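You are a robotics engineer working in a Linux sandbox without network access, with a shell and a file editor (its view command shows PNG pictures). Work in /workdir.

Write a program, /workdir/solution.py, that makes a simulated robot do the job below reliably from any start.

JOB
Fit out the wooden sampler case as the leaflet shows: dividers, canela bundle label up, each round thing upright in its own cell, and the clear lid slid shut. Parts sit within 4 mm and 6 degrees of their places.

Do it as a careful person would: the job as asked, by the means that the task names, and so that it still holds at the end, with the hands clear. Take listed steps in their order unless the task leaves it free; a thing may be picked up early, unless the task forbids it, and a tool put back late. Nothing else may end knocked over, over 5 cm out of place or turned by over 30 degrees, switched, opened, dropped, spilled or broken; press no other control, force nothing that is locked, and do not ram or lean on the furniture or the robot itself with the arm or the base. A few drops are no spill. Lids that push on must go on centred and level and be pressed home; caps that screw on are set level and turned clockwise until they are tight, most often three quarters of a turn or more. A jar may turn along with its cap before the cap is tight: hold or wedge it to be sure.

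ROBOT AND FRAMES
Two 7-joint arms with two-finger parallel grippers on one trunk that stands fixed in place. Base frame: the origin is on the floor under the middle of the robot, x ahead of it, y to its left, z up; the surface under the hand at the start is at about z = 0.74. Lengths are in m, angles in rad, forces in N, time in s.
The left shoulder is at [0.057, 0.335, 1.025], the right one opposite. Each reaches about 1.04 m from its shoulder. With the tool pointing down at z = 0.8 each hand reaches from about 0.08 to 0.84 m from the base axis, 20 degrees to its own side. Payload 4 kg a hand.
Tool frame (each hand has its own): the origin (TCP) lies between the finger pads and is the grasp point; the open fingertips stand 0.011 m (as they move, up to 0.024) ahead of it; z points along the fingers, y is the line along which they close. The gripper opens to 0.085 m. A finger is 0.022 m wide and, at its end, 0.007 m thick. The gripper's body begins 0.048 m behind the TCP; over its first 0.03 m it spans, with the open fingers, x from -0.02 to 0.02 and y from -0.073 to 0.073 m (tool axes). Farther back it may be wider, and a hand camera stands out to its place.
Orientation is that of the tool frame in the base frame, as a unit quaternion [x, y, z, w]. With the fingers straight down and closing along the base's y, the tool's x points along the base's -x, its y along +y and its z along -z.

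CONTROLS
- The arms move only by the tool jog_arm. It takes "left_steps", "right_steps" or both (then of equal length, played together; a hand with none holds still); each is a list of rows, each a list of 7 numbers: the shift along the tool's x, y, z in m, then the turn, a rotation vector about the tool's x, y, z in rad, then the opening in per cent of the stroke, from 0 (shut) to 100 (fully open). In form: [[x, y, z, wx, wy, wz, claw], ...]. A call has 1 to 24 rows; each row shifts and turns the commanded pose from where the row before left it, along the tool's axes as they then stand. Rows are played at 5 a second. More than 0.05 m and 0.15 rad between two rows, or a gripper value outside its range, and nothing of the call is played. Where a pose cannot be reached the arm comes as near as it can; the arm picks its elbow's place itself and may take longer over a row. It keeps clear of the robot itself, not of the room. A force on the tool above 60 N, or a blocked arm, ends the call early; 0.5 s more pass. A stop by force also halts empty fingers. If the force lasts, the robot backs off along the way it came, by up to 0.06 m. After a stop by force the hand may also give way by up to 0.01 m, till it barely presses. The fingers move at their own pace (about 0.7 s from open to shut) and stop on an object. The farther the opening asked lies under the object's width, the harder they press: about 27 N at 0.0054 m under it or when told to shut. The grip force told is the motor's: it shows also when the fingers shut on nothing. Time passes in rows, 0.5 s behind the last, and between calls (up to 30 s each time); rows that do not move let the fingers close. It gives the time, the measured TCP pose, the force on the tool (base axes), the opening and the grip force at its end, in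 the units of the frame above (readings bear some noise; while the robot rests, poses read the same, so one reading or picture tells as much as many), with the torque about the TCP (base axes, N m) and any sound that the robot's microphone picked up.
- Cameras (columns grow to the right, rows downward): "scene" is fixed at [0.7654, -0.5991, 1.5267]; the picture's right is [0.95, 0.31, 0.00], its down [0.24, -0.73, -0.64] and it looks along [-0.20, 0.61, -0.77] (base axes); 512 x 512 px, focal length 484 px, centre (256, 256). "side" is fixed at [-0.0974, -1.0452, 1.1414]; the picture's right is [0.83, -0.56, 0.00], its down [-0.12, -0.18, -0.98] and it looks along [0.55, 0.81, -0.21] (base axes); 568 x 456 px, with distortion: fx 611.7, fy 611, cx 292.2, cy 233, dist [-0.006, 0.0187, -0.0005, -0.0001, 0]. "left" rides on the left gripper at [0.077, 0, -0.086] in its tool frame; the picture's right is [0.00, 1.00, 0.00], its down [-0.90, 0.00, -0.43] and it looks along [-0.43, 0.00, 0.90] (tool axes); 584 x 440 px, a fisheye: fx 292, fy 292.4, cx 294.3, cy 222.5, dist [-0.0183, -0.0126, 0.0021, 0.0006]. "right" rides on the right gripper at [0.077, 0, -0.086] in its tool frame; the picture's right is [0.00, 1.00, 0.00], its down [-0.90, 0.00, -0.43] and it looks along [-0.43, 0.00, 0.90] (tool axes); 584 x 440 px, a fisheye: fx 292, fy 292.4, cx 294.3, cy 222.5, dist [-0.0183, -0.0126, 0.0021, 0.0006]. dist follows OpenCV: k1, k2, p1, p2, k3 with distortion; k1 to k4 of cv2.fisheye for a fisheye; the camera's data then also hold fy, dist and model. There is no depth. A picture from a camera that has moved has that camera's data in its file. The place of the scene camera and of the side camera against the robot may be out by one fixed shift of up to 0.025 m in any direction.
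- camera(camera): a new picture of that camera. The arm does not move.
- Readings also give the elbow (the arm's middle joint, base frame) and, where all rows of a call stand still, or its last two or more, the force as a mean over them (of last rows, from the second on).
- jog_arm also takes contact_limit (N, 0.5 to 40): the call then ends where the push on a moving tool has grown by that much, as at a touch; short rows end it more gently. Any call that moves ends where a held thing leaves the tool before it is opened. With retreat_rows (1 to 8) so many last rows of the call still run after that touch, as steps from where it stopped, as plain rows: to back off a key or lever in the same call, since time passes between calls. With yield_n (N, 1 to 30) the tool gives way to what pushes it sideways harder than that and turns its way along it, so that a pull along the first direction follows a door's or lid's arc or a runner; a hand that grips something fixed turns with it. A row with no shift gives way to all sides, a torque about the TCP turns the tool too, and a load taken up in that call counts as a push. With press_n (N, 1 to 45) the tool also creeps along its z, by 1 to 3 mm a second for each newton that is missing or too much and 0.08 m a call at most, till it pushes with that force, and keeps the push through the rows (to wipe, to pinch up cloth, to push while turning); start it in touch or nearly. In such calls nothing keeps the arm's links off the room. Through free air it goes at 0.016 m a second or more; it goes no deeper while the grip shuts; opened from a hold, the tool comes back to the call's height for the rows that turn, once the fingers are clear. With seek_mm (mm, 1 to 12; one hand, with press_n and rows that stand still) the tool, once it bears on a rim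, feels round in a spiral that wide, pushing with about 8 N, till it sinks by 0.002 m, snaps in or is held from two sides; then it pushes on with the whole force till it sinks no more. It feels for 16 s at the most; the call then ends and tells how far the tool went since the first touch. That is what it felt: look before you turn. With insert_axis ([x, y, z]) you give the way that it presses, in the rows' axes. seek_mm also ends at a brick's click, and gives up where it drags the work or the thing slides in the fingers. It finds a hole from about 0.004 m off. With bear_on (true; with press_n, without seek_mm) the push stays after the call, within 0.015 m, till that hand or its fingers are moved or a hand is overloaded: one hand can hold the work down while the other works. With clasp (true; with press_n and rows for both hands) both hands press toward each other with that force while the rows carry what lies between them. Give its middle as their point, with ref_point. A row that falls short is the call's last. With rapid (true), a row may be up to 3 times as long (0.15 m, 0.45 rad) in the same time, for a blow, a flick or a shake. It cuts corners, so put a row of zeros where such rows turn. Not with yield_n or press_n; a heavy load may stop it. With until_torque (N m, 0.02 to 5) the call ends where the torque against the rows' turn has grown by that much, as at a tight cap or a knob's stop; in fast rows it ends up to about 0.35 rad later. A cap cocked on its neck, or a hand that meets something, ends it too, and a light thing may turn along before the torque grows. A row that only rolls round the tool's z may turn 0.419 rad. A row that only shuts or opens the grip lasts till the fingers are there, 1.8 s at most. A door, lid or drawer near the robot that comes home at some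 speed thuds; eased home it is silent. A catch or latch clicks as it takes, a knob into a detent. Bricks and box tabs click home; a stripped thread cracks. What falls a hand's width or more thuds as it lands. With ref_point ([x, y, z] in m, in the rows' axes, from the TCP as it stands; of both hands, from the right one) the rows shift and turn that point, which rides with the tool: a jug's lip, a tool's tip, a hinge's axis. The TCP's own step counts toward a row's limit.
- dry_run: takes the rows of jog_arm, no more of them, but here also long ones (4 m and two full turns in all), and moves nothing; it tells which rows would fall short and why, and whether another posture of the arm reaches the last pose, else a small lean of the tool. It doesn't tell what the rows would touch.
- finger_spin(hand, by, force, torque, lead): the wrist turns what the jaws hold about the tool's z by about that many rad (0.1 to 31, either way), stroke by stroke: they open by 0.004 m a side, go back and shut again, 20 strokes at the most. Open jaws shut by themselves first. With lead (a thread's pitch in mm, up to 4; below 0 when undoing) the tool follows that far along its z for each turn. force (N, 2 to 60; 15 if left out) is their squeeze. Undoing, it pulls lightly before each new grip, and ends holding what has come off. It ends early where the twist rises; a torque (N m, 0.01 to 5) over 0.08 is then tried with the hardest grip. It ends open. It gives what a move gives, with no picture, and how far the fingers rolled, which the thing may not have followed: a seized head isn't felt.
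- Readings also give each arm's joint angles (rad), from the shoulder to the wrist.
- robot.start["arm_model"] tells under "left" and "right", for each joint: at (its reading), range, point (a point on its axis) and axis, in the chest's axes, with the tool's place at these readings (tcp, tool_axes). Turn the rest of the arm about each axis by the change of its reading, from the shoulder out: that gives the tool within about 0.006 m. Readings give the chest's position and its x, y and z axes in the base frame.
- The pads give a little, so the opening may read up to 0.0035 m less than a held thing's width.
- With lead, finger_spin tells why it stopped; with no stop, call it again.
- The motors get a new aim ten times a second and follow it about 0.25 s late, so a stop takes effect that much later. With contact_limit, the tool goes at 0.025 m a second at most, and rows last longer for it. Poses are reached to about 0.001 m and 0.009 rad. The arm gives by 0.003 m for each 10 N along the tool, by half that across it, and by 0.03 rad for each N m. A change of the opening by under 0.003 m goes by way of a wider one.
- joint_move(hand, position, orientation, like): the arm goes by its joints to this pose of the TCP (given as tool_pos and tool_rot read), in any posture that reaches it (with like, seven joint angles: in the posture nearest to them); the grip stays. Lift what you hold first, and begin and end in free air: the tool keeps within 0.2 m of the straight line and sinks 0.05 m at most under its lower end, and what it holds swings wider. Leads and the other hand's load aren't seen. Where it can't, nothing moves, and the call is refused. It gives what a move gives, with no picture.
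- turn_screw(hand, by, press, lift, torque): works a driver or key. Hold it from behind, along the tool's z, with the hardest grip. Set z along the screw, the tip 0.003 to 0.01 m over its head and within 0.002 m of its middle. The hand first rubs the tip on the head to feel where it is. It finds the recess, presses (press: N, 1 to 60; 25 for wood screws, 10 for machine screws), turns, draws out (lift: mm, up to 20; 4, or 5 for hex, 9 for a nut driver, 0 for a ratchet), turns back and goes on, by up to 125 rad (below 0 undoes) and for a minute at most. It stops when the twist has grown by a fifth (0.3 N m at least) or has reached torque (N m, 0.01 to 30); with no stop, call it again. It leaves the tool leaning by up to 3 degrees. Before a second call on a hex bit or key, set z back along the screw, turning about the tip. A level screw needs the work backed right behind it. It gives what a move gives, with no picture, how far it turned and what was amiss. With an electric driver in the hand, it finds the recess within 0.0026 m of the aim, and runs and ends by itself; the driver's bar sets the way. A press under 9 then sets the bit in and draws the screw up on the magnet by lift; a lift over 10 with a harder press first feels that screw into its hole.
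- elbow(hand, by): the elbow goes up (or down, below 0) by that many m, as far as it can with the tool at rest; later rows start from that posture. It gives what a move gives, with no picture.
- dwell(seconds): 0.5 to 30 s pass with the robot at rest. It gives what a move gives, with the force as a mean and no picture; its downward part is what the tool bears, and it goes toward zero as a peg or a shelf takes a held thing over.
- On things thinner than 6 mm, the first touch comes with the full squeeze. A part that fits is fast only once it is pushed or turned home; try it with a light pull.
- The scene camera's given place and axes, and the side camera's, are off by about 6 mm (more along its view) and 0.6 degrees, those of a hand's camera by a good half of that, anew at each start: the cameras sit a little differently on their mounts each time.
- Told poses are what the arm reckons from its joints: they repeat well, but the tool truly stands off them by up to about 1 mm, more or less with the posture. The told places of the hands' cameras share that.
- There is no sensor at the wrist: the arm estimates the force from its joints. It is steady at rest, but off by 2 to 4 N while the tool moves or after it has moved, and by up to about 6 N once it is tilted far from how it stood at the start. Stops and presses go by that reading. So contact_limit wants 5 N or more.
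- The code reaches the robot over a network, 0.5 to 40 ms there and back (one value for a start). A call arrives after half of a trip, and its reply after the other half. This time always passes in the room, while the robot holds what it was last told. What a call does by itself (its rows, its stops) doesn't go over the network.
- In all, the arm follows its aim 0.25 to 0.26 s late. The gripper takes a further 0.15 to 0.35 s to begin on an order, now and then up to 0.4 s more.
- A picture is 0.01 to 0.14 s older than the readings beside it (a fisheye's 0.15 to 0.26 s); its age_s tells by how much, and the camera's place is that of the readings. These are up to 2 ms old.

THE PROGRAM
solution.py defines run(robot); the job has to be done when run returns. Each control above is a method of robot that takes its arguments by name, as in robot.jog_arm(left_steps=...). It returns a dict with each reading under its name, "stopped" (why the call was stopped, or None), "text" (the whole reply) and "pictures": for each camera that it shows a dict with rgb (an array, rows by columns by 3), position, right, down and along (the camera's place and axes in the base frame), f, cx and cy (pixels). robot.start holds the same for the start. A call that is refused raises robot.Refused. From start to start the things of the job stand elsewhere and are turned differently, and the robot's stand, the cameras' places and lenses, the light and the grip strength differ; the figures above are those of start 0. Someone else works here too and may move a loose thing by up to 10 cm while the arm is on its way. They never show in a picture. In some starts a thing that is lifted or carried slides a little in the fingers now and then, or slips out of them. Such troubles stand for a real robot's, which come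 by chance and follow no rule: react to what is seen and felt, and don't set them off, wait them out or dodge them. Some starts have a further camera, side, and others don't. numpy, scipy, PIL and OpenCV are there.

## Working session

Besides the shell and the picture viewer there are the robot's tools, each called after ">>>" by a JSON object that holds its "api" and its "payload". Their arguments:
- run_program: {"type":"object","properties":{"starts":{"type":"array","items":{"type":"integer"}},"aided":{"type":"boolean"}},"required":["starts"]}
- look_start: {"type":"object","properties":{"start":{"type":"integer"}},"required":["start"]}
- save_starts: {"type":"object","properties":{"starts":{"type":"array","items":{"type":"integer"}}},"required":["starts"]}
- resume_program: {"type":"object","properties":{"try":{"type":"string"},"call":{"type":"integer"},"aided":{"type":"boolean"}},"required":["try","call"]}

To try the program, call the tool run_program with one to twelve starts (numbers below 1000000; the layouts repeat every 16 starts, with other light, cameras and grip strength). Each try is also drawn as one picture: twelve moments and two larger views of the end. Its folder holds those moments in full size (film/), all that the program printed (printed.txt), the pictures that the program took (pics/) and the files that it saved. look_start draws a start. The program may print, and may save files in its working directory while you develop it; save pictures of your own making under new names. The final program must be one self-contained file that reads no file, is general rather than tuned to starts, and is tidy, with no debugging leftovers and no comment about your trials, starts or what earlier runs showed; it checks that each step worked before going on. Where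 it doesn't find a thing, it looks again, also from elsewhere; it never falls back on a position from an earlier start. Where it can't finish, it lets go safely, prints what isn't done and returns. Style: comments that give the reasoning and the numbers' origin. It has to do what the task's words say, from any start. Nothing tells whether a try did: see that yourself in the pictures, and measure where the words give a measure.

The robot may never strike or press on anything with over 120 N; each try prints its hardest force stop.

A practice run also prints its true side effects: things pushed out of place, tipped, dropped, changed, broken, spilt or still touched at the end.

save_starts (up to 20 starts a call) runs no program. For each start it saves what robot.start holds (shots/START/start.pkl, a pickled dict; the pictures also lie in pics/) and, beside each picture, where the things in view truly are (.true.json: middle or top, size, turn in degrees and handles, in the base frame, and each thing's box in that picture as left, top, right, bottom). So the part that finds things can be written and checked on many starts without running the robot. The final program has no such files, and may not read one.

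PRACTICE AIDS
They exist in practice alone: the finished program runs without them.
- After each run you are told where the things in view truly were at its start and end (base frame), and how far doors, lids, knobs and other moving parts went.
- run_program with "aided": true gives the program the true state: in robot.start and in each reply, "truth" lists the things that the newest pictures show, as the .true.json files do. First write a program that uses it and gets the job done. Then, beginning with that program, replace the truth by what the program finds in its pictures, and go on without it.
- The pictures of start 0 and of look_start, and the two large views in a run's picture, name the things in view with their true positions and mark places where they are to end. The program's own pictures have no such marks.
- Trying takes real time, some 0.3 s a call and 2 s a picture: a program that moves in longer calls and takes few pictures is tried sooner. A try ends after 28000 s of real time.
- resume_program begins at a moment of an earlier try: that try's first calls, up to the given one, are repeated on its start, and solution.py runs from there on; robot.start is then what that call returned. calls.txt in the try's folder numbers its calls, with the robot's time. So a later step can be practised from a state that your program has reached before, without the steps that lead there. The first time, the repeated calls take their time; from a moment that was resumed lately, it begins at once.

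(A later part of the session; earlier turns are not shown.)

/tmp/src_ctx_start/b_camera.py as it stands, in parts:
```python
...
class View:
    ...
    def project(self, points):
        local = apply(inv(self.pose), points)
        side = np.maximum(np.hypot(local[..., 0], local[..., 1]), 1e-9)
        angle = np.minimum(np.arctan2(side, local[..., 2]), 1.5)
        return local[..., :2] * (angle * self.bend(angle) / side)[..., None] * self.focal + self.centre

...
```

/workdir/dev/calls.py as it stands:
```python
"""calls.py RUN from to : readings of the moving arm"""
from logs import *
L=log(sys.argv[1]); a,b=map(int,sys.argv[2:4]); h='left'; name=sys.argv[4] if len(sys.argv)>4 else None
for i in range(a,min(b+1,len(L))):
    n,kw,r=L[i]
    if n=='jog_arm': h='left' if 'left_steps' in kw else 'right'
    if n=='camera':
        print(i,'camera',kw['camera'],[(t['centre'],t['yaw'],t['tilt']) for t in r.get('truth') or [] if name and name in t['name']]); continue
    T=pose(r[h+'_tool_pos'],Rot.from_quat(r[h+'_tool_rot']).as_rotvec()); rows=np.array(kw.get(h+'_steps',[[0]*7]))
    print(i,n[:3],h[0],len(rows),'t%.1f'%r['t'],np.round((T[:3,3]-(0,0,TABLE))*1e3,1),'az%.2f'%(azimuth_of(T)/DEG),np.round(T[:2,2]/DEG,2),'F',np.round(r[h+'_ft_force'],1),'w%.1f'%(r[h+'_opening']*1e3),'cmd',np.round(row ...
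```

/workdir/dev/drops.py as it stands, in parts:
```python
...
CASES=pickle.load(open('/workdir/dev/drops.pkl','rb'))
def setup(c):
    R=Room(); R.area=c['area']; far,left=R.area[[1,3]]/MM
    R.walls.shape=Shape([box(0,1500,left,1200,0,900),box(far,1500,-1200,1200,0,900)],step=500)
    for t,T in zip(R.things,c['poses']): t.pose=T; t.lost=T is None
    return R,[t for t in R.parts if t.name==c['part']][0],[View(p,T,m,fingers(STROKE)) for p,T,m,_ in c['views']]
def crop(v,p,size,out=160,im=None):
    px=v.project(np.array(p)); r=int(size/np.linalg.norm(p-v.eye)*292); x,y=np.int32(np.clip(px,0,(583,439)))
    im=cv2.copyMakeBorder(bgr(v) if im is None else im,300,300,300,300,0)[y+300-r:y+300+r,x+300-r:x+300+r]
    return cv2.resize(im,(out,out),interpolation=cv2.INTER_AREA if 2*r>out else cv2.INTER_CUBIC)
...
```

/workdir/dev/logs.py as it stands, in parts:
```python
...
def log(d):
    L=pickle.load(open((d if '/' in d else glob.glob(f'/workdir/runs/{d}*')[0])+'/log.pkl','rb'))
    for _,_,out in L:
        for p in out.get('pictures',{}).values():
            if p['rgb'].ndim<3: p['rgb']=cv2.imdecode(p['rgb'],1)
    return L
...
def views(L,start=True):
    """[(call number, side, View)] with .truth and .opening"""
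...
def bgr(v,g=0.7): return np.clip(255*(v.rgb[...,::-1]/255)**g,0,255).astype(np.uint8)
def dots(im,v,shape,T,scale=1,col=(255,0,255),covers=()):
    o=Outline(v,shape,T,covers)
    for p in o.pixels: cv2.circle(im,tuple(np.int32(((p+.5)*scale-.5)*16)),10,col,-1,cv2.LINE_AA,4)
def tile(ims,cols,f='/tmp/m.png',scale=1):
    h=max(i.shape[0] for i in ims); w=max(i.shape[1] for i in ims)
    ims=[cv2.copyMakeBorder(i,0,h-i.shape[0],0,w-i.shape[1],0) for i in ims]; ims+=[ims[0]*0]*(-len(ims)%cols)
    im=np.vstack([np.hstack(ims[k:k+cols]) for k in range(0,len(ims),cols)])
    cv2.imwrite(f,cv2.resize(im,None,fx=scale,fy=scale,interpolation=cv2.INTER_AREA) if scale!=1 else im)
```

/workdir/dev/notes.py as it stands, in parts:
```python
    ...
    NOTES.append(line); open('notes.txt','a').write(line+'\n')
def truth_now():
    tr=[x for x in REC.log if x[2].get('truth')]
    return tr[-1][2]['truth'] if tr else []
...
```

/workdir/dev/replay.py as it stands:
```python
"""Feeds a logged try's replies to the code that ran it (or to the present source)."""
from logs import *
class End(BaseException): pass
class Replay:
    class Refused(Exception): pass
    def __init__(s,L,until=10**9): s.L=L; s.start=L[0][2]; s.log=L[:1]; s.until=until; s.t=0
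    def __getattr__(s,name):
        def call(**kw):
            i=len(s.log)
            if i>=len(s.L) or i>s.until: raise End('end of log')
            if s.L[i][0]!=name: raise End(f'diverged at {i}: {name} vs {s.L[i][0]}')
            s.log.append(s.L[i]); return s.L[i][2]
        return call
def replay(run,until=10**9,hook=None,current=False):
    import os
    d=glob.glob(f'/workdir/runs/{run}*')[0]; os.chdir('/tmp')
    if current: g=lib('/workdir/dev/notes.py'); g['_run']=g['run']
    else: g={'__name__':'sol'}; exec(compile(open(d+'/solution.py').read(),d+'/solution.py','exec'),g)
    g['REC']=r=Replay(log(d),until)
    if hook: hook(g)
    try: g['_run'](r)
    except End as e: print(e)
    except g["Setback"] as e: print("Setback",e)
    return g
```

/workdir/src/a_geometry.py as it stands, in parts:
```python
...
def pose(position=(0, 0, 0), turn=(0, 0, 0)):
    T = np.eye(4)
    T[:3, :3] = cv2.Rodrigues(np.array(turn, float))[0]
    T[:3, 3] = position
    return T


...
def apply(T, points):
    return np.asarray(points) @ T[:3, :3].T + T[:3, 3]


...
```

>>> {"api": "run_program", "payload": {"starts": [64,71,76], "aided": true}}

```text
start 64: the program ran to its end; ended at 1738 s after 865 calls; force stops 0; side effects: none; picture: runs/018_start64/film.png
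truly, at the start (base frame, m): wooden sampler case middle [0.62, 0.006, 0.768], turned 24.0 degrees; plain long divider middle [0.706, 0.334, 0.76], turned -83.0 degrees; slotted long divider middle [0.67, 0.33, 0.76], turned -83.0 degrees; short divider middle [0.634, 0.326, 0.76], turned -83.0 degrees; short divider middle [0.598, 0.322, 0.76], turned -83.0 degrees; copal resin tin middle [0.511, 0.448, 0.756], turned 83.0 degrees; mirra resin tin middle [0.421, 0.231, 0.756], turned -120.0 degrees; rosa resin tin middle [0.437, 0.092, 0.756], turned -15.0 degrees; champa cone tub middle [0.539, 0.172, 0.758], turned -95.0 degrees; clay cone burner middle [0.484, 0.339, 0.755], turned 93.0 degrees; pino cone tub middle [0.776, 0.377, 0.758], turned 115.0 degrees; canela bar bundle middle [0.761, -0.205, 0.757], turned -86.0 degrees; clear sliding lid middle [0.531, -0.276, 0.749], turned 123.0 degrees; divider holder middle [0.652, 0.328, 0.748], turned -83.0 degrees
truly, at the end (base frame, m): wooden sampler case middle [0.624, -0.001, 0.768], turned 25.0 degrees; plain long divider middle [0.608, 0.032, 0.758], turned 25.0 degrees; slotted long divider middle [0.633, -0.019, 0.758], turned 25.0 degrees; short divider middle [0.604, -0.033, 0.758], turned 115.0 degrees; short divider middle [0.661, -0.006, 0.758], turned 116.0 degrees; copal resin tin middle [0.563, -0.021, 0.762], turned 54.0 degrees; mirra resin tin middle [0.62, 0.007, 0.762], turned -132.0 degrees; rosa resin tin middle [0.677, 0.033, 0.762], turned -1.0 degrees; champa cone tub middle [0.588, -0.071, 0.764], turned 177.0 degrees; clay cone burner middle [0.645, -0.045, 0.761], turned 60.0 degrees; pino cone tub middle [0.702, -0.018, 0.764], turned 90.0 degrees; canela bar bundle middle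 [0.598, 0.053, 0.763], turned -65.0 degrees; clear sliding lid middle [0.531, -0.276, 0.749], turned 123.0 degrees; rosa bar bundle middle [0.513, -0.687, 0.753], turned -90.0 degrees; pino bar bundle middle [0.513, -0.753, 0.753], turned -90.0 degrees; divider holder middle [0.652, 0.328, 0.748], turned -83.0 degrees
case [[0.99, 0.7], [0.99, 0.72]]
misfit 0.059
Setback: the left short divider is not in its place. 123
  129 located  left short d  err[  0.9  -0.3  -0.0] yaw   -0 tilt 0/180
  pinch left w4 lean 0 spare 16 [0. 0. 1.] [-25.   0.  18.]
  183 located  left short d  err[  0.0  -0.0   0.2] yaw   -1 tilt 90/90
  pinch right w24 lean 0 spare 16 [0. 1. 0.] [-25.   1.  12.]
Setback: the left short divider is not in its place. 220
  227 located  left short d  err[ -4.5   0.3   0.0] yaw    0 tilt 0/0
Setback: the left short divider is not in its place. 248
  254 located  left short d  err[  0.1   0.6   0.0] yaw   -0 tilt 0/0
Setback: the right short divider is not in its place. 273
  280 located  right short   err[  0.8   0.4  -0.0] yaw    0 tilt 0/180
  pinch left w4 lean 0 spare 16 [-0.  0.  1.] [25.  0. 18.]
  309 located  right short   err[  0.2  -0.0   0.4] yaw   -0 tilt 90/90
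  pinch right w24 lean 0 spare 16 [0. 1. 0.] [-25.   1.  12.]
Setback: the right short divider is not in its place. 351
  357 located  right short   err[  0.6  -0.2   0.0] yaw   -0 tilt 0/0
Setback: the canela bundle is out of its place. 467
Setback: the canela bundle is nowhere to be seen. 495
Setback: the canela bundle is nowhere to be seen. 522
Setback: the canela bundle is nowhere to be seen. 549
Setback: the canela bundle is nowhere to be seen. 579
Setback: the canela bundle is nowhere to be seen. 608
Setback: the canela bundle is nowhere to be seen. 637
Setback: the canela bundle is nowhere to be seen. 665
Setback: the canela bundle is nowhere to be seen. 694
Setback: the canela bundle is nowhere to be seen. 723
Setback: the canela bundle is nowhere to be seen. 751
Setback: the canela bundle is nowhere to be seen. 778
Setback: the canela bundle is nowhere to be seen. 807
Setback: the canela bundle is nowhere to be seen. 834
Setback: the canela bundle is nowhere to be seen. 863
Not in place: canela bundle, lid.
calls 866 t 1738.0

start 71: the program ran to its end; ended at 845 s after 316 calls; force stops 0; side effects: none; picture: runs/018_start71/film.png
truly, at the start (base frame, m): wooden sampler case middle [0.545, 0.013, 0.768], turned -90.0 degrees; plain long divider middle [0.552, 0.307, 0.76], turned -84.0 degrees; slotted long divider middle [0.516, 0.303, 0.76], turned -84.0 degrees; short divider middle [0.48, 0.299, 0.76], turned -84.0 degrees; short divider middle [0.445, 0.295, 0.76], turned -84.0 degrees; copal resin tin middle [0.362, -0.132, 0.756], turned -39.0 degrees; mirra resin tin middle [0.602, 0.194, 0.756], turned 81.0 degrees; rosa resin tin middle [0.4, 0.059, 0.756], turned 62.0 degrees; champa cone tub middle [0.527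, 0.163, 0.758], turned 95.0 degrees; clay cone burner middle [0.394, 0.128, 0.755], turned -72.0 degrees; pino cone tub middle [0.327, 0.186, 0.758], turned 129.0 degrees; canela bar bundle middle [0.512, -0.146, 0.757], turned -86.0 degrees; clear sliding lid middle [0.518, -0.338, 0.749], turned 178.0 degrees; divider holder middle [0.498, 0.301, 0.748], turned -84.0 degrees; leaflet middle [0.784, 0.013, 0.873], turned -90.0 degrees
truly, at the end (base frame, m): wooden sampler case middle [0.541, 0.013, 0.768], turned -90.0 degrees; plain long divider middle [0.552, 0.307, 0.76], turned -84.0 degrees; slotted long divider middle [0.516, 0.303, 0.76], turned -84.0 degrees; short divider middle [0.48, 0.299, 0.76], turned -84.0 degrees; short divider middle [0.445, 0.295, 0.76], turned -84.0 degrees; copal resin tin middle [0.362, -0.132, 0.756], turned -39.0 degrees; mirra resin tin middle [0.602, 0.194, 0.756], turned 81.0 degrees; rosa resin tin middle [0.4, 0.059, 0.756], turned 62.0 degrees; champa cone tub middle [0.527, 0.163, 0.758], turned 95.0 degrees; clay cone burner middle [0.394, 0.128, 0.755], turned -72.0 degrees; pino cone tub middle [0.327, 0.186, 0.758], turned 129.0 degrees; canela bar bundle middle [0.6, 0.014, 0.763], turned 0.0 degrees; clear sliding lid middle [0.518, -0.338, 0.749], turned 178.0 degrees; divider holder middle [0.498, 0.301, 0.748], turned -84.0 degrees; rosa bar bundle middle [0.413, -0.737, 0.753], turned -90.0 degrees; pino bar bundle middle [0.413, -0.803, 0.753], turned -90.0 degrees
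case [[0.83, 0.99], [0.88, 0.96]]
misfit 0.068
Setback: the canela bundle is not in its place. 63
   70 located  canela bundl  err[  3.1  -0.6   0.0] yaw   -0 tilt 0/0
   83 located  canela bundl  err[ -3.7   0.6   0.0] yaw   -0 tilt 0/0
   99 located  canela bundl  err[  2.6  -2.5  -0.2] yaw   -0 tilt 0/90
  pinch left w34 lean 0 spare 16 [-0. -1.  0.] [75. -3. 17.]
Setback: the canela bundle is not in the fingers. 104
Setback: the canela bundle is nowhere to be seen. 135
  142 located  canela bundl  err[ -2.4   0.8   0.0] yaw    0 tilt 0/0
  156 located  canela bundl  err[ -2.6  -1.5   0.0] yaw    0 tilt 0/0
  171 located  canela bundl  err[ -2.0  -1.1   0.0] yaw    0 tilt 0/0
  186 located  canela bundl  err[  4.2  -0.5   0.0] yaw    0 tilt 0/0
  200 located  canela bundl  err[ -3.5   0.2   0.0] yaw    0 tilt 0/0
  214 located  canela bundl  err[  4.7  -0.4   0.0] yaw    0 tilt 0/0
  230 located  canela bundl  err[  1.3   0.5   0.0] yaw    0 tilt 0/0
Setback: the canela bundle is nowhere to be seen. 265
  273 located  canela bundl  err[ -3.0   1.4   0.0] yaw    0 tilt 0/0
  292 located  canela bundl  err[ -2.0  -0.9   0.0] yaw    0 tilt 0/0
  306 located  canela bundl  err[  3.4   2.5  -2.4] yaw   -0 tilt 0/90
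Not in place: canela bundle, plain long divider, slotted long divider, left short divider, right short divider, copal tin, mirra tin, rosa tin, champa tub, clay burner, pino tub, lid.
calls 317 t 845.4

start 76: the program ran to its end; ended at 925 s after 385 calls; force stops 0; side effects: none; picture: runs/018_start76/film.png
truly, at the start (base frame, m): wooden sampler case middle [0.613, -0.014, 0.768], turned 93.0 degrees; plain long divider middle [0.643, 0.303, 0.76], turned -89.0 degrees; slotted long divider middle [0.607, 0.302, 0.76], turned -89.0 degrees; short divider middle [0.571, 0.302, 0.76], turned -89.0 degrees; short divider middle [0.535, 0.302, 0.76], turned -89.0 degrees; copal resin tin middle [0.435, 0.315, 0.756], turned -47.0 degrees; mirra resin tin middle [0.523, 0.405, 0.756], turned 116.0 degrees; rosa resin tin middle [0.423, -0.008, 0.756], turned -33.0 degrees; champa cone tub middle [0.606, 0.158, 0.758], turned -71.0 degrees; clay cone burner middle [0.499, 0.188, 0.755], turned 15.0 degrees; pino cone tub middle [0.357, 0.107, 0.758], turned -45.0 degrees; canela bar bundle middle [0.653, -0.304, 0.757], turned -17.0 degrees; clear sliding lid middle [0.481, -0.32, 0.749], turned -70.0 degrees; divider holder middle [0.589, 0.302, 0.748], turned -89.0 degrees
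truly, at the end (base frame, m): wooden sampler case middle [0.614, -0.013, 0.768], turned 93.0 degrees; plain long divider middle [0.577, -0.016, 0.758], turned -87.0 degrees; slotted long divider middle [0.634, -0.012, 0.758], turned -87.0 degrees; short divider middle [0.425, -0.085, 0.742], turned -5.0 degrees; short divider middle [0.535, 0.302, 0.76], turned -89.0 degrees; copal resin tin middle [0.435, 0.315, 0.756], turned -47.0 degrees; mirra resin tin middle [0.523, 0.405, 0.756], turned 116.0 degrees; rosa resin tin middle [0.423, -0.008, 0.756], turned -33.0 degrees; champa cone tub middle [0.606, 0.158, 0.758], turned -71.0 degrees; clay cone burner middle [0.499, 0.188, 0.755], turned 15.0 degrees; pino cone tub middle [0.357, 0.107, 0.758], turned -45.0 degrees; canela bar bundle middle [0.554, -0.018, 0.763], turned 3.0 degrees; clear sliding lid middle [0.481, -0.32, 0.749], turned -70.0 degrees; rosa bar bundle middle [0.463, -0.737, 0.753], turned -90.0 degrees; divider holder middle [0.589, 0.302, 0.748], turned -89.0 degrees; pino bar bundle middle [0.463, -0.803, 0.753], turned -90.0 degrees
case [[1.0, 0.71], [1.0, 0.8]]
misfit 0.044
Setback: the left short divider is not in its place. 117
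  123 located  left short d  err[  0.5  -0.7  -0.0] yaw   -0 tilt 0/180
  pinch right w4 lean 0 spare 16 [-0.  0.  1.] [-25.   0.  18.]
  150 located  left short d  err[ -0.1  -0.0   0.1] yaw   -0 tilt 90/90
  pinch right w24 lean 0 spare 16 [0. 1. 0.] [25.  1. 12.]
  168 located  left short d  err[  0.0  -0.0   0.1] yaw   -0 tilt 90/90
  pinch right w24 lean 0 spare 16 [0. 1. 0.] [25.  1. 12.]
  184 located  left short d  err[  0.3  -0.0   0.2] yaw   -0 tilt 90/90
  pinch right w24 lean 0 spare 16 [-0.  1.  0.] [25.  1. 12.]
  201 located  left short d  err[ -0.2  -0.0   0.5] yaw   -1 tilt 90/90
  pinch right w24 lean 0 spare 16 [-0.  1.  0.] [25.  2. 12.]
  219 located  left short d  err[  0.0  -0.0   0.2] yaw   -0 tilt 90/90
  pinch right w24 lean 0 spare 16 [-0.  1.  0.] [25.  1. 12.]
  237 located  left short d  err[  0.1  -0.0   0.5] yaw   -1 tilt 90/90
  pinch right w24 lean 0 spare 16 [-0.  1.  0.] [25.  1. 12.]
  255 located  left short d  err[  0.2  -0.0   0.2] yaw   -1 tilt 90/90
  pinch right w24 lean 0 spare 16 [-0.  1.  0.] [25.  2. 12.]
  272 located  left short d  err[  0.8  -0.0   0.4] yaw   -0 tilt 90/90
  pinch right w24 lean 0 spare 16 [0. 1. 0.] [25.  1. 12.]
  290 located  left short d  err[ -0.4  -0.0  -0.1] yaw   -1 tilt 90/90
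  pinch right w24 lean 0 spare 16 [-0.  1.  0.] [25.  1. 12.]
  307 located  left short d  err[  0.0  -0.0   0.6] yaw   -0 tilt 90/90
  pinch right w24 lean 0 spare 16 [0. 1. 0.] [25.  2. 12.]
  323 located  left short d  err[ -0.3   0.0   0.6] yaw   -1 tilt 90/90
  pinch right w24 lean 0 spare 16 [-0. -1.  0.] [-25.  -1.  12.]
  339 located  left short d  err[ -0.2  -0.0   0.4] yaw   -1 tilt 90/90
  pinch right w24 lean 0 spare 16 [-0.  1.  0.] [25.  1. 12.]
  356 located  left short d  err[ -0.3  -0.0  -0.3] yaw   -1 tilt 90/90
  pinch right w24 lean 0 spare 16 [-0.  1.  0.] [25.  1. 12.]
  372 located  left short d  err[  0.2  -0.0   0.0] yaw    0 tilt 90/90
  pinch right w24 lean 0 spare 16 [0. 1. 0.] [25.  1. 12.]
Not in place: left short divider, right short divider, copal tin, mirra tin, rosa tin, champa tub, clay burner, pino tub, lid.
calls 386 t 924.7
```

```bash
cd /workdir; grep -v "watch    case" runs/018_start64/notes.txt | cut -c1-130 | head -60; grep -v "watch    case" runs/018_start71/notes.txt | cut -c1-130| head -12
```

```text
 30 watch    canela bundl 0.904 d[ -0.4   0.4   0.0   0.0   0.0  -0.4] err[ -0.7   0.4   0.0] yaw   -0 tilt 0/0
 35 bias     canela bundl 0.951 d[ -0.5   0.0   0.8   0.0   0.0   0.0] err[ -1.1  -0.4  -0.2] yaw   -0 tilt 3/3
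 38 load0.96 canela bundl 0.965 d[ -0.0  -0.0   0.1  -0.0   0.0  -0.0] err[ -0.1  -0.4  -0.5] yaw   -0 tilt 0/0
 43 load0.87 canela bundl 0.872 d[ -0.0  -0.0   0.3  -0.0  -0.0  -0.0] err[ -0.2  -0.2  -0.6] yaw   -1 tilt 0/0
 54 watch    canela bundl 0.854 d[ -1.6  -0.7   0.0   0.0   0.0   0.2] err[ -2.2  -0.3   0.0] yaw   -0 tilt 0/0
    == canela bundl off [ 0.9 -0.6  0. ] tilt 0 t 98
 57 watch    divider hold 0.748 d[  0.2  -0.3   0.0   0.0   0.0   0.1] err[  0.2  -0.5   0.5] yaw   -0 tilt 0/0
 57 watch    plain long d 0.956 d[  0.1   0.2   0.0   0.0   0.0   0.1] err[ -0.0  -0.6   0.0] yaw   -0 tilt 0/0
 64 bias     plain long d 0.923 d[ -0.0   0.0   0.3   0.0   0.0   0.0] err[  0.0   0.2   0.3] yaw   -0 tilt 1/0
 67 load0.76 plain long d 0.755 d[  0.1  -0.0   0.2  -0.0  -0.0  -0.0] err[ -0.1  -0.3  -0.2] yaw    0 tilt 0/0
 73 load0.84 plain long d 0.846 d[ -0.6  -0.0  -0.4   0.0   0.0  -0.0] err[ -0.4   0.1  -0.5] yaw   -0 tilt 0/0
 78 bed      case         3.507 d[  0.0   0.0   0.0   0.0   0.0   0.0]
 80 bed      case         3.007 d[  0.0   0.0   0.0   0.0   0.0   0.0]
 82 bed      case         -1.593 d[  0.0   0.0   0.0   0.0   0.0   0.0]
 84 watch    plain long d 0.972 d[ -0.5  -0.9   0.0   0.0   0.0   0.2] err[ -0.6  -0.5   0.0] yaw    0 tilt 0/0
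    == plain long d off [ 0. -0.  0.] tilt 0 t 158
 86 watch    divider hold 0.813 d[ -0.2   0.3   0.0   0.0   0.0   0.3] err[  0.0  -0.2   0.5] yaw    0 tilt 0/0
 86 watch    slotted long 0.986 d[  0.4   0.1   0.0   0.0   0.0  -0.1] err[  0.2  -0.2   0.0] yaw   -0 tilt 0/0
 90 bias     slotted long 0.839 d[ -0.2   0.0   0.2   0.0   0.0   0.0] err[ -0.0   0.1   0.2] yaw   -0 tilt 1/0
 93 load0.90 slotted long 0.848 d[ -0.4   0.0   2.6  -0.0  -0.0   0.0] err[ -0.0  -0.2   2.8] yaw   -0 tilt 0/0
100 load0.94 slotted long 0.925 d[ -1.4   0.0   0.8  -0.0  -0.0  -0.0] err[ -1.5  -0.3   0.3] yaw   -0 tilt 0/0
101 bed      case         -0.199 d[  0.0   0.0   0.0   0.0   0.0   0.0]
104 watch    slotted long 0.984 d[  0.9   0.2   0.0   0.0   0.0   0.1] err[  0.7  -0.6   0.0] yaw   -0 tilt 0/0
    == slotted long off [0.  0.7 0. ] tilt 0 t 192
106 watch    divider hold 0.851 d[ -0.1   0.0   0.0   0.0   0.0  -0.1] err[ -0.1  -0.2   0.5] yaw   -0 tilt 0/0
106 watch    left short d 0.994 d[ -0.2  -0.0   0.0   0.0   0.0  -0.0] err[ -0.1  -0.1   0.0] yaw   -0 tilt 0/0
110 bias     left short d 0.812 d[ -0.6   0.0  -0.0   0.0   0.0   0.0] err[ -0.8  -0.5  -0.0] yaw   -0 tilt 0/0
113 load0.98 left short d 0.894 d[  1.2   0.0   5.4   0.0  -0.0   0.0] err[  1.1   0.1   5.6] yaw   -0 tilt 0/0
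116 load0.89 left short d 0.724 d[  1.5   0.0  11.6   0.0  -0.0   0.0] err[  1.3   0.1  11.4] yaw   -0 tilt 0/0
119 bed      case         0.051 d[  0.0   0.0   0.0   0.0   0.0   0.0]
122 watch    left short d 0.927 d[ -4.0   0.0   0.0   0.0   0.0  -0.4] err[ -4.0   0.1   0.0] yaw   -0 tilt 0/0
122 SETBACK the left short divider is not in its place
124 trace    left short d 0.705 d[  4.8   0.1  11.1   9.7   0.3 -179.4] err[ -0.7  -0.4  11.0] yaw    0 tilt 0/6
129 trace    left short d 0.633 d[  1.0   0.2  -9.5 -10.1  -0.4 179.1] err[  0.9   0.3   1.5] yaw   -0 tilt 0/0
129 located  left short d 0.000 d[  0.0   0.0   0.0   0.0   0.0   0.0] err[  0.9  -0.3  -0.0] yaw   -0 tilt 0/180
159 trace    left short d 0.330 d[ -4.1 -37.4   3.9  80.9  37.6  35.4] err[-28.8 -10.9  35.0] yaw   -4 tilt 90/47
178 trace    left short d 0.597 d[ -3.2  -2.9  24.2   3.0 -178.8  13.3] err[  2.1  -4.5   0.8] yaw   -1 tilt 90/81
183 trace    left short d 0.912 d[ -2.0   5.2  23.5 172.2   3.6  -0.1] err[  0.0   1.0  -0.2] yaw   -1 tilt 90/91
183 located  left short d 0.000 d[  0.0   0.0   0.0   0.0   0.0   0.0] err[  0.0  -0.0   0.2] yaw   -1 tilt 90/90
204 watch    left short d 1.000 d[  0.0  -0.2   0.0   0.0   0.0  -0.0] err[ -0.9   0.3   0.0] yaw    0 tilt 0/0
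208 bias     left short d 0.824 d[ -0.0  -0.0   0.3   0.0   0.0   0.0] err[ -0.6  -0.7   0.3] yaw    0 tilt 0/0
211 load0.97 left short d 0.898 d[  1.0   0.0   5.5   0.0  -0.0   0.0] err[  0.3  -0.6   5.6] yaw   -0 tilt 0/0
214 load0.91 left short d 0.770 d[  0.6  -0.0  12.4   0.0  -0.0   0.0] err[ -0.7  -0.5  12.7] yaw   -0 tilt 0/0
216 bed      case         -0.210 d[  0.0   0.0   0.0   0.0   0.0   0.0]
219 watch    left short d 0.892 d[ -3.2   0.1   0.0   0.0   0.0  -0.4] err[ -3.3  -0.1   0.0] yaw    0 tilt 0/0
219 SETBACK the left short divider is not in its place
221 trace    left short d 0.710 d[  4.7  -0.2  25.8 -179.4  -0.3   0.4] err[  1.1  -0.4  -1.8] yaw    0 tilt 0/179
227 trace    left short d 0.591 d[ -2.9   0.0   1.0   0.0   0.7   0.2] err[ -1.6  -0.3  -0.9] yaw    0 tilt 0/179
227 located  left short d 0.000 d[  0.0   0.0   0.0   0.0   0.0   0.0] err[ -4.5   0.3   0.0] yaw    0 tilt 0/0
230 watch    left short d 0.893 d[  1.1  -0.4   0.0  -0.0  -0.0  -0.1] err[ -3.4  -0.1   0.0] yaw    0 tilt 0/0
235 bias     left short d 0.905 d[  1.4   0.0   2.2   0.0   0.0   0.0] err[ -2.1  -0.0   2.2] yaw    0 tilt 0/0
238 load0.82 left short d 0.893 d[  2.4   0.0   5.5  -0.0  -0.0  -0.0] err[ -1.3   0.0   5.6] yaw   -0 tilt 0/0
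242 load0.88 left short d 0.850 d[  2.4   0.0   9.9  -0.0  -0.0  -0.0] err[ -0.9  -0.0   9.8] yaw   -0 tilt 0/0
244 bed      case         -0.154 d[  0.0   0.0   0.0   0.0   0.0   0.0]
247 watch    left short d 0.933 d[ -3.1   0.5   0.0   0.0   0.0  -0.8] err[ -3.4   0.4   0.0] yaw   -0 tilt 0/0
247 SETBACK the left short divider is not in its place
249 trace    left short d 0.748 d[  0.6  -0.2  13.3  -0.1   9.2   0.4] err[ -3.1   0.5  12.8] yaw    0 tilt 0/9
254 trace    left short d 0.628 d[  2.3  -0.3  12.4 -178.8   0.2 -15.3] err[  1.5  -0.4  -1.2] yaw   -0 tilt 0/179
254 located  left short d 0.000 d[  0.0   0.0   0.0   0.0   0.0   0.0] err[  0.1   0.6   0.0] yaw   -0 tilt 0/0
    == left short d off [-0.2 -0.3  0. ] tilt 0 t 518
 30 watch    canela bundl 0.918 d[  1.2   0.8   0.0   0.0   0.0  -0.3] err[ -0.6   0.8   0.0] yaw    0 tilt 0/0
 37 bias     canela bundl 0.979 d[ -0.4   0.0  -1.3   0.0   0.0   0.0] err[ -1.1   0.4  -1.3] yaw   -0 tilt 0/0
 40 load0.98 canela bundl 0.979 d[ -0.0   0.0  -0.2   0.0   0.0   0.0] err[ -0.2   0.8  -0.5] yaw   -0 tilt 0/0
 47 load0.98 canela bundl 0.979 d[  0.0   0.0   0.0  -0.0   0.0   0.0] err[ -0.1   0.6  -0.3] yaw   -0 tilt 0/0
 62 watch    canela bundl 0.866 d[ -3.6  -0.9   0.0   0.0   0.0  -0.2] err[ -3.1   1.1   0.0] yaw   -0 tilt 0/0
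 62 SETBACK the canela bundle is not in its place
 64 trace    canela bundl 1.036 d[  0.3   0.4  34.3  -0.0 -179.2   0.0] err[  3.2   0.9  -0.2] yaw   -0 tilt 0/179
 70 trace    canela bundl 0.684 d[  0.1  -1.5  34.4 -177.8   0.6  -1.8] err[  3.7  -0.1  -0.1] yaw    0 tilt 0/2
 70 located  canela bundl 0.000 d[  0.0   0.0   0.0   0.0   0.0   0.0] err[  3.1  -0.6   0.0] yaw   -0 tilt 0/0
 77 trace    canela bundl 1.014 d[ -3.7   0.5  34.5  -0.2 179.7   4.0] err[  3.0  -0.2  -0.6] yaw   -0 tilt 0/177
 83 trace    canela bundl 0.672 d[ -7.8  -0.2  34.7 -179.7  -0.2   0.5] err[ -4.9   0.3  -0.1] yaw   -0 tilt 0/2
 83 located  canela bundl 0.000 d[  0.0   0.0   0.0   0.0   0.0   0.0] err[ -3.7   0.6   0.0] yaw   -0 tilt 0/0
```

```bash
cd /workdir/dev; cat > b.py <<'E'
from logs import *
ims=[]
for r,ns in (('018_start64',(122,466)),('018_start71',(62,65)),('018_start76',(116,60))):
    L=log(r); V={v.n:v for v in views(L,False)}
    for n in ns:
        v=V[min(V,key=lambda k:abs(k-n))]; im=bgr(v); cv2.putText(im,str(v.n),(4,20),0,.7,(0,255,255),2); ims.append(im)
tile(ims,3)
E
python3 b.py
```

```text
(no output)
```

View /tmp/m.png

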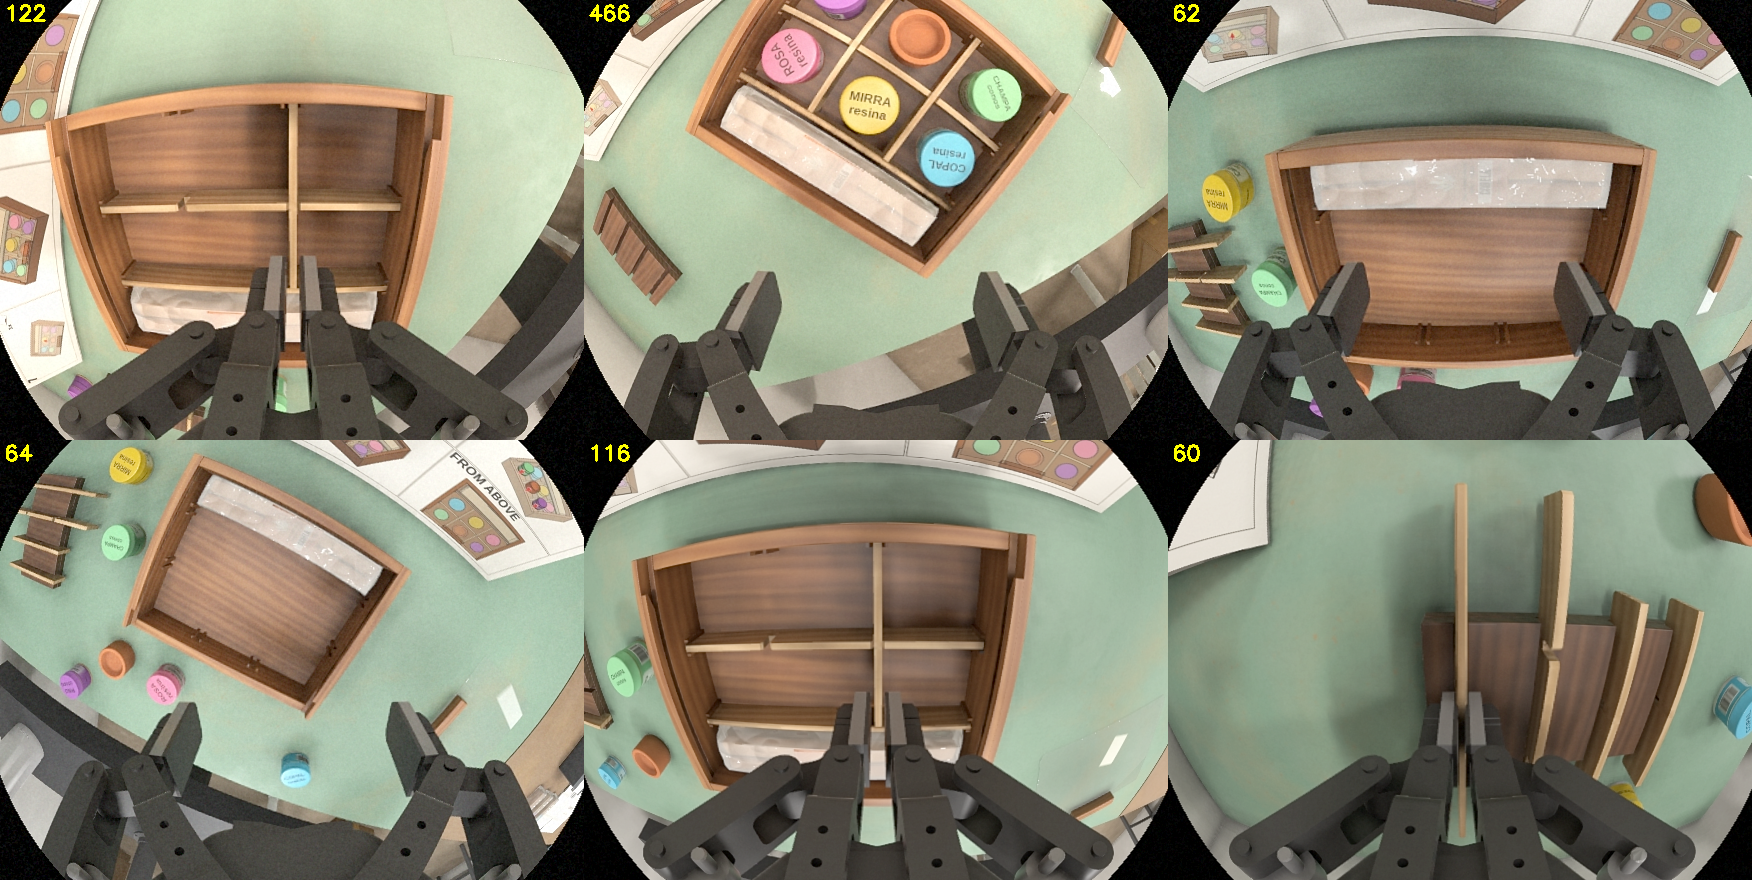

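```bash
cd /workdir/dev; cat > b.py <<'E'
from replay import *
from drops import crop,CASES,setup
ims=[]
def hook(g):
    w=g['Job'].watch
    def watch(s,thing,view):
        if thing is s.room.bundle:
            t=[t for t in g['truth_now']() if 'canela' in t['name']][0]; print(len(g['REC'].log)-1,t['size'])
            T=thing.pose.copy(); T[:2,3]=t['centre'][:2]; im=bgr(view,1); k=4
            for x in (-.0875,.0875):
                px=view.project(apply(T,(x,0,.02))); big=cv2.resize(im,None,fx=k,fy=k,interpolation=cv2.INTER_CUBIC); dots(big,view,thing.look,T,k)
                ims.append(cv2.getRectSubPix(big,(260,260),tuple(map(float,px*k))))
        return w(s,thing,view)
    g['Job'].watch=watch
replay('018_start71',hook=hook,until=63); replay('018_start76',hook=hook,until=58)
for k in (0,10,20):
    c=CASES[k]; R,part,V=setup(c); t=c['truth']; print(c['part'],t['tilt'])
    if 'canela' in c['part']:
        for v in V[1:3]: ims.append(crop(v,t['centre'],.1,260))
tile(ims,4)
E
python3 b.py
```

```text
case [[0.83, 0.99], [0.88, 0.96]]
misfit 0.068
30 [0.029, 0.175, 0.034]
62 [0.029, 0.175, 0.034]
Setback: the canela bundle is not in its place. 63
end of log
case [[1.0, 0.71], [1.0, 0.8]]
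misfit 0.044
31 [0.029, 0.175, 0.034]
53 [0.029, 0.175, 0.034]
end of log
canela bundle 180
plain long divider 89
canela bundle 90
```

View /tmp/m.png

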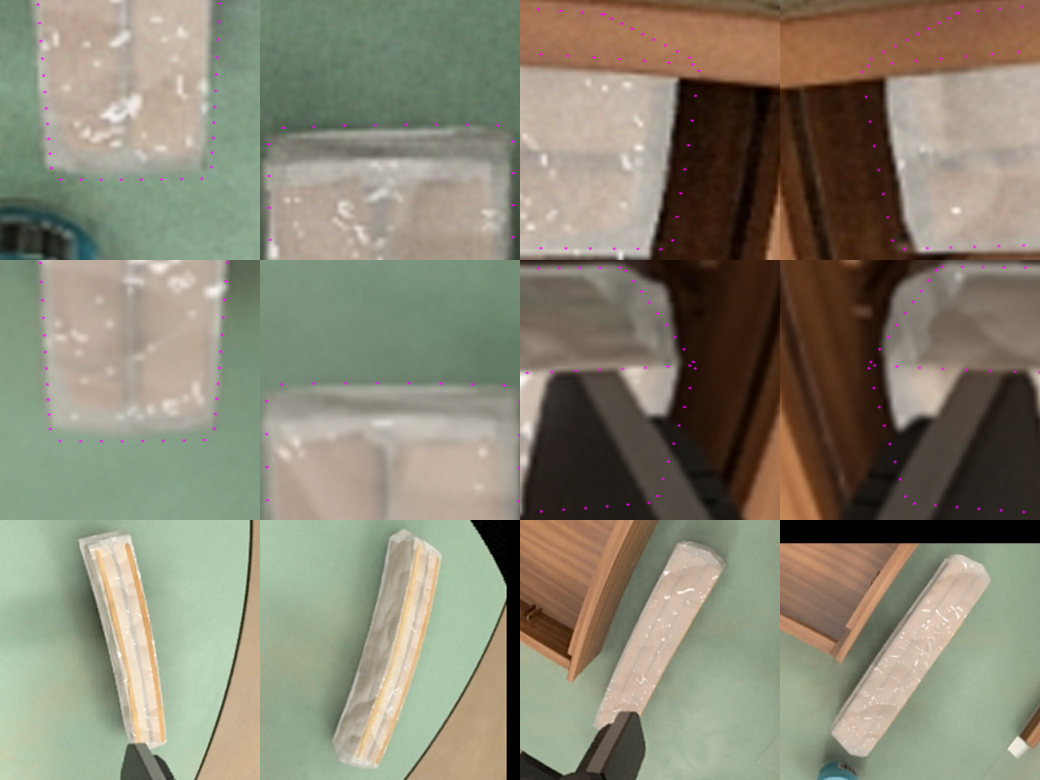

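```bash
cd /workdir/dev; python3 calls.py 018_start76 150 166 short | cut -c1-170; grep -n SETBACK ../runs/018_start76/notes.txt | head -3;  python3 calls.py 018_start64 184 204 short | cut -c1-170
```

```text
150 camera right [([0.423, -0.086, 0.742], 0.0, 90), ([0.535, 0.302, 0.76], -89.0, 0)]
151 jog r 21 t309.4 [398.  -86.1  70.1] az0.00 [ 0.34 -0.11] F [ 0.4  0.1 -0.1] w40.4 cmd [-43.9  -8.9   8.1]  
152 jog r 3 t310.5 [398.1 -86.   70.2] az0.00 [-0.23 -0.23] F [ 0.4  0.5 -0.8] w40.4 cmd [0. 0. 0.]  
153 jog r 19 t314.8 [398.  -85.8  22.4] az0.00 [-0.23 -0.23] F [0.3 0.3 2.1] w40.4 cmd [ 0.2  0.  48.6]  
154 jog r 1 t316.1 [398.2 -85.4  23.8] az0.00 [-0.11 -0.11] F [0.3 0.4 3.6] w24.0 cmd [0. 0. 0.]  
155 jog r 5 t317.7 [398.3 -86.6  46.9] az0.00 [-0.23 -0.23] F [ 0.4 -0.2 -1.6] w24.0 cmd [ -0.1   0.  -25. ]  
156 jog r 11 t321.5 [398.9 -86.   49.6] az0.00 [-0.23 -0.23] F [ 0.4 -0.7 -0.8] w24.0 cmd [ 0.7 -0.1 -2.5]  
157 jog r 3 t322.6 [399.1 -86.1  49. ] az0.00 [-0.23 -0.23] F [ 0.3 -0.5 -0.4] w24.0 cmd [ 0.  -0.   0.9]  
158 jog r 19 t326.2 [399.  -85.8  23.9] az0.00 [-0.23 -0.23] F [ 1.1 -1.1  0.3] w24.0 cmd [ 0.  -0.  35.3] stopped in row 15 (right hand): the force on the tool changed b
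159 jog r 1 t327.3 [399.  -85.8  23.9] az0.00 [-0.23 -0.23] F [ 1.3 -0.8 -0.4] w40.0 cmd [0. 0. 0.]  
160 jog r 5 t328.8 [399.4 -85.9  64.3] az0.00 [ 0. -0.] F [ 0.8 -0.1 -2.1] w40.0 cmd [  0.   0. -40.]  
161 jog r 6 t330.6 [399.1 -86.3  89.1] az0.00 [-0.11 -0.11] F [ 0.6 -0.6 -2.3] w40.0 cmd [ -0.1   0.1 -25.4]  
162 jog r 9 t332.9 [ 356.3 -124.9  193.4] az30.16 [0.3 0.2] F [-0.2  0.6 -0.5] w85.3 cmd [ -48.8   29.2 -104.5]  
163 camera right [([0.424, -0.086, 0.742], 0.0, 90), ([0.535, 0.302, 0.76], -89.0, 0)]
164 jog r 14 t338.7 [425.1 -43.   81.6] az90.00 [ 0.   -0.16] F [ 0.3 -0.2  0.3] w85.3 cmd [101.   11.7 112.4]  
165 camera right [([0.424, -0.086, 0.742], 0.0, 90), ([0.535, 0.302, 0.76], -89.0, 0)]
166 jog r 24 t344.2 [ 421.9 -118.8   99. ] az-67.57 [0.06 0.51] F [-0.1  0.6  0.3] w85.3 cmd [-16.   51.4 -17.6]  
47:116 SETBACK the left short divider is not in its place
184 jog r 21 t373.8 [ 438.6 -130.3   70. ] az59.33 [-0.06  0.1 ] F [0.3 0.5 0.2] w40.0 cmd [-45.6   6.2  11.2]  
185 jog r 19 t378.1 [ 437.8 -130.2   22.9] az59.33 [ 0. -0.] F [-0.6 -0.1  2. ] w40.0 cmd [-0.3 -0.5 48.4]  
186 jog r 1 t379.6 [ 438.  -129.5   24.5] az59.33 [ 0. -0.] F [-1.6  1.5  5.4] w24.0 cmd [0. 0. 0.]  
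187 jog r 5 t381.2 [ 438.7 -130.8   47.1] az59.33 [0.1  0.06] F [ 0.2  0.  -1.1] w24.0 cmd [  0.  -0. -25.]  
188 jog r 18 t385.4 [471.2 -15.9 111.9] az-0.12 [-0.38 40.35] F [ 1.3  0.6 -0.3] w24.0 cmd [ 85.3 -70.9 -32.4]  
189 jog l 10 t388.0 [522.3 158.7 252.4] az0.37 [  0.03 -40.53] F [-0.4 -0.1 -0.4] w35.9 cmd [122.1 185.6 124.3]  
190 jog l 16 t391.8 [521.7  44.5 139.3] az0.37 [ -0.08 -40.64] F [-1.3  0.2  1.5] w35.9 cmd [ -0.4   0.6 160.3]  
191 jog r 1 t392.5 [471.2 -15.9 111.9] az0.12 [-0.36 40.35] F [0.7 0.2 0.3] w24.0 cmd [0. 0. 0.]  
192 jog l 12 t395.4 [520.9  16.4 110.7] az0.37 [ -0.08 -40.64] F [-1.   0.6  2.1] w35.9 cmd [-0.4  0.3 39.5]  
193 jog l 1 t396.8 [520.9  16.2 110.9] az0.37 [ -0.08 -40.71] F [-1.3 -0.8  1.2] w4.1 cmd [0. 0. 0.]  
194 jog r 1 t397.9 [471.3 -15.5 111.7] az-0.12 [ 0.04 40.46] F [1.7 0.6 0.7] w40.0 cmd [0. 0. 0.]  
195 jog r 11 t400.6 [ 471.2 -157.5  253.4] az-0.12 [ 0.04 40.46] F [ 1.8  0.2 -0.2] w40.0 cmd [   0.    0. -200.]  
196 jog r 14 t404.0 [ 360.3 -560.   309.8] az-0.11 [-0.11  0.11] F [-0.5  1.3 -0.5] w40.0 cmd [-111.4  334.2 -213.6]  
197 jog l 18 t408.3 [463.7 -32.5  57.9] az-59.90 [-0.21 -0.14] F [-2.7 -1.   2.7] w4.1 cmd [-28.3  58.   78. ]  
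198 jog l 3 t409.5 [462.5 -31.9  59.5] az-59.90 [-0.21 -0.14] F [-1.6 -0.2  1. ] w4.1 cmd [-0.4  0.7 -1.2]  
199 jog l 19 t412.9 [462.7 -32.5  35.2] az-59.90 [-0.26  0.02] F [-2.1  1.1  2.6] w4.1 cmd [-0.  -0.  35.4] stopped in row 14 (left hand): the force on the tool changed b
200 jog l 1 t414.0 [462.7 -32.5  35.1] az-59.90 [-0.26  0.02] F [-2.3  1.3  1.2] w20.0 cmd [0. 0. 0.]  
201 jog l 5 t415.5 [462.5 -32.7  75. ] az-59.90 [-0.1   0.06] F [-2.5  1.7  0.2] w20.0 cmd [  0.   0. -40.]  
202 jog l 6 t417.3 [462.6 -32.6  88.8] az-60.00 [-0.1   0.06] F [-1.3 -0.5 -1.5] w20.0 cmd [ -0.    0.1 -14.1]  
203 jog l 9 t419.7 [440.5   5.5  73. ] az-59.59 [ 0.24 -0.27] F [-2.6  1.6  1.1] w20.0 cmd [-44.   -0.1  16. ]  
204 camera left [([0.45, -0.011, 0.752], 120.0, 0), ([0.598, 0.322, 0.76], -83.0, 0)]
```

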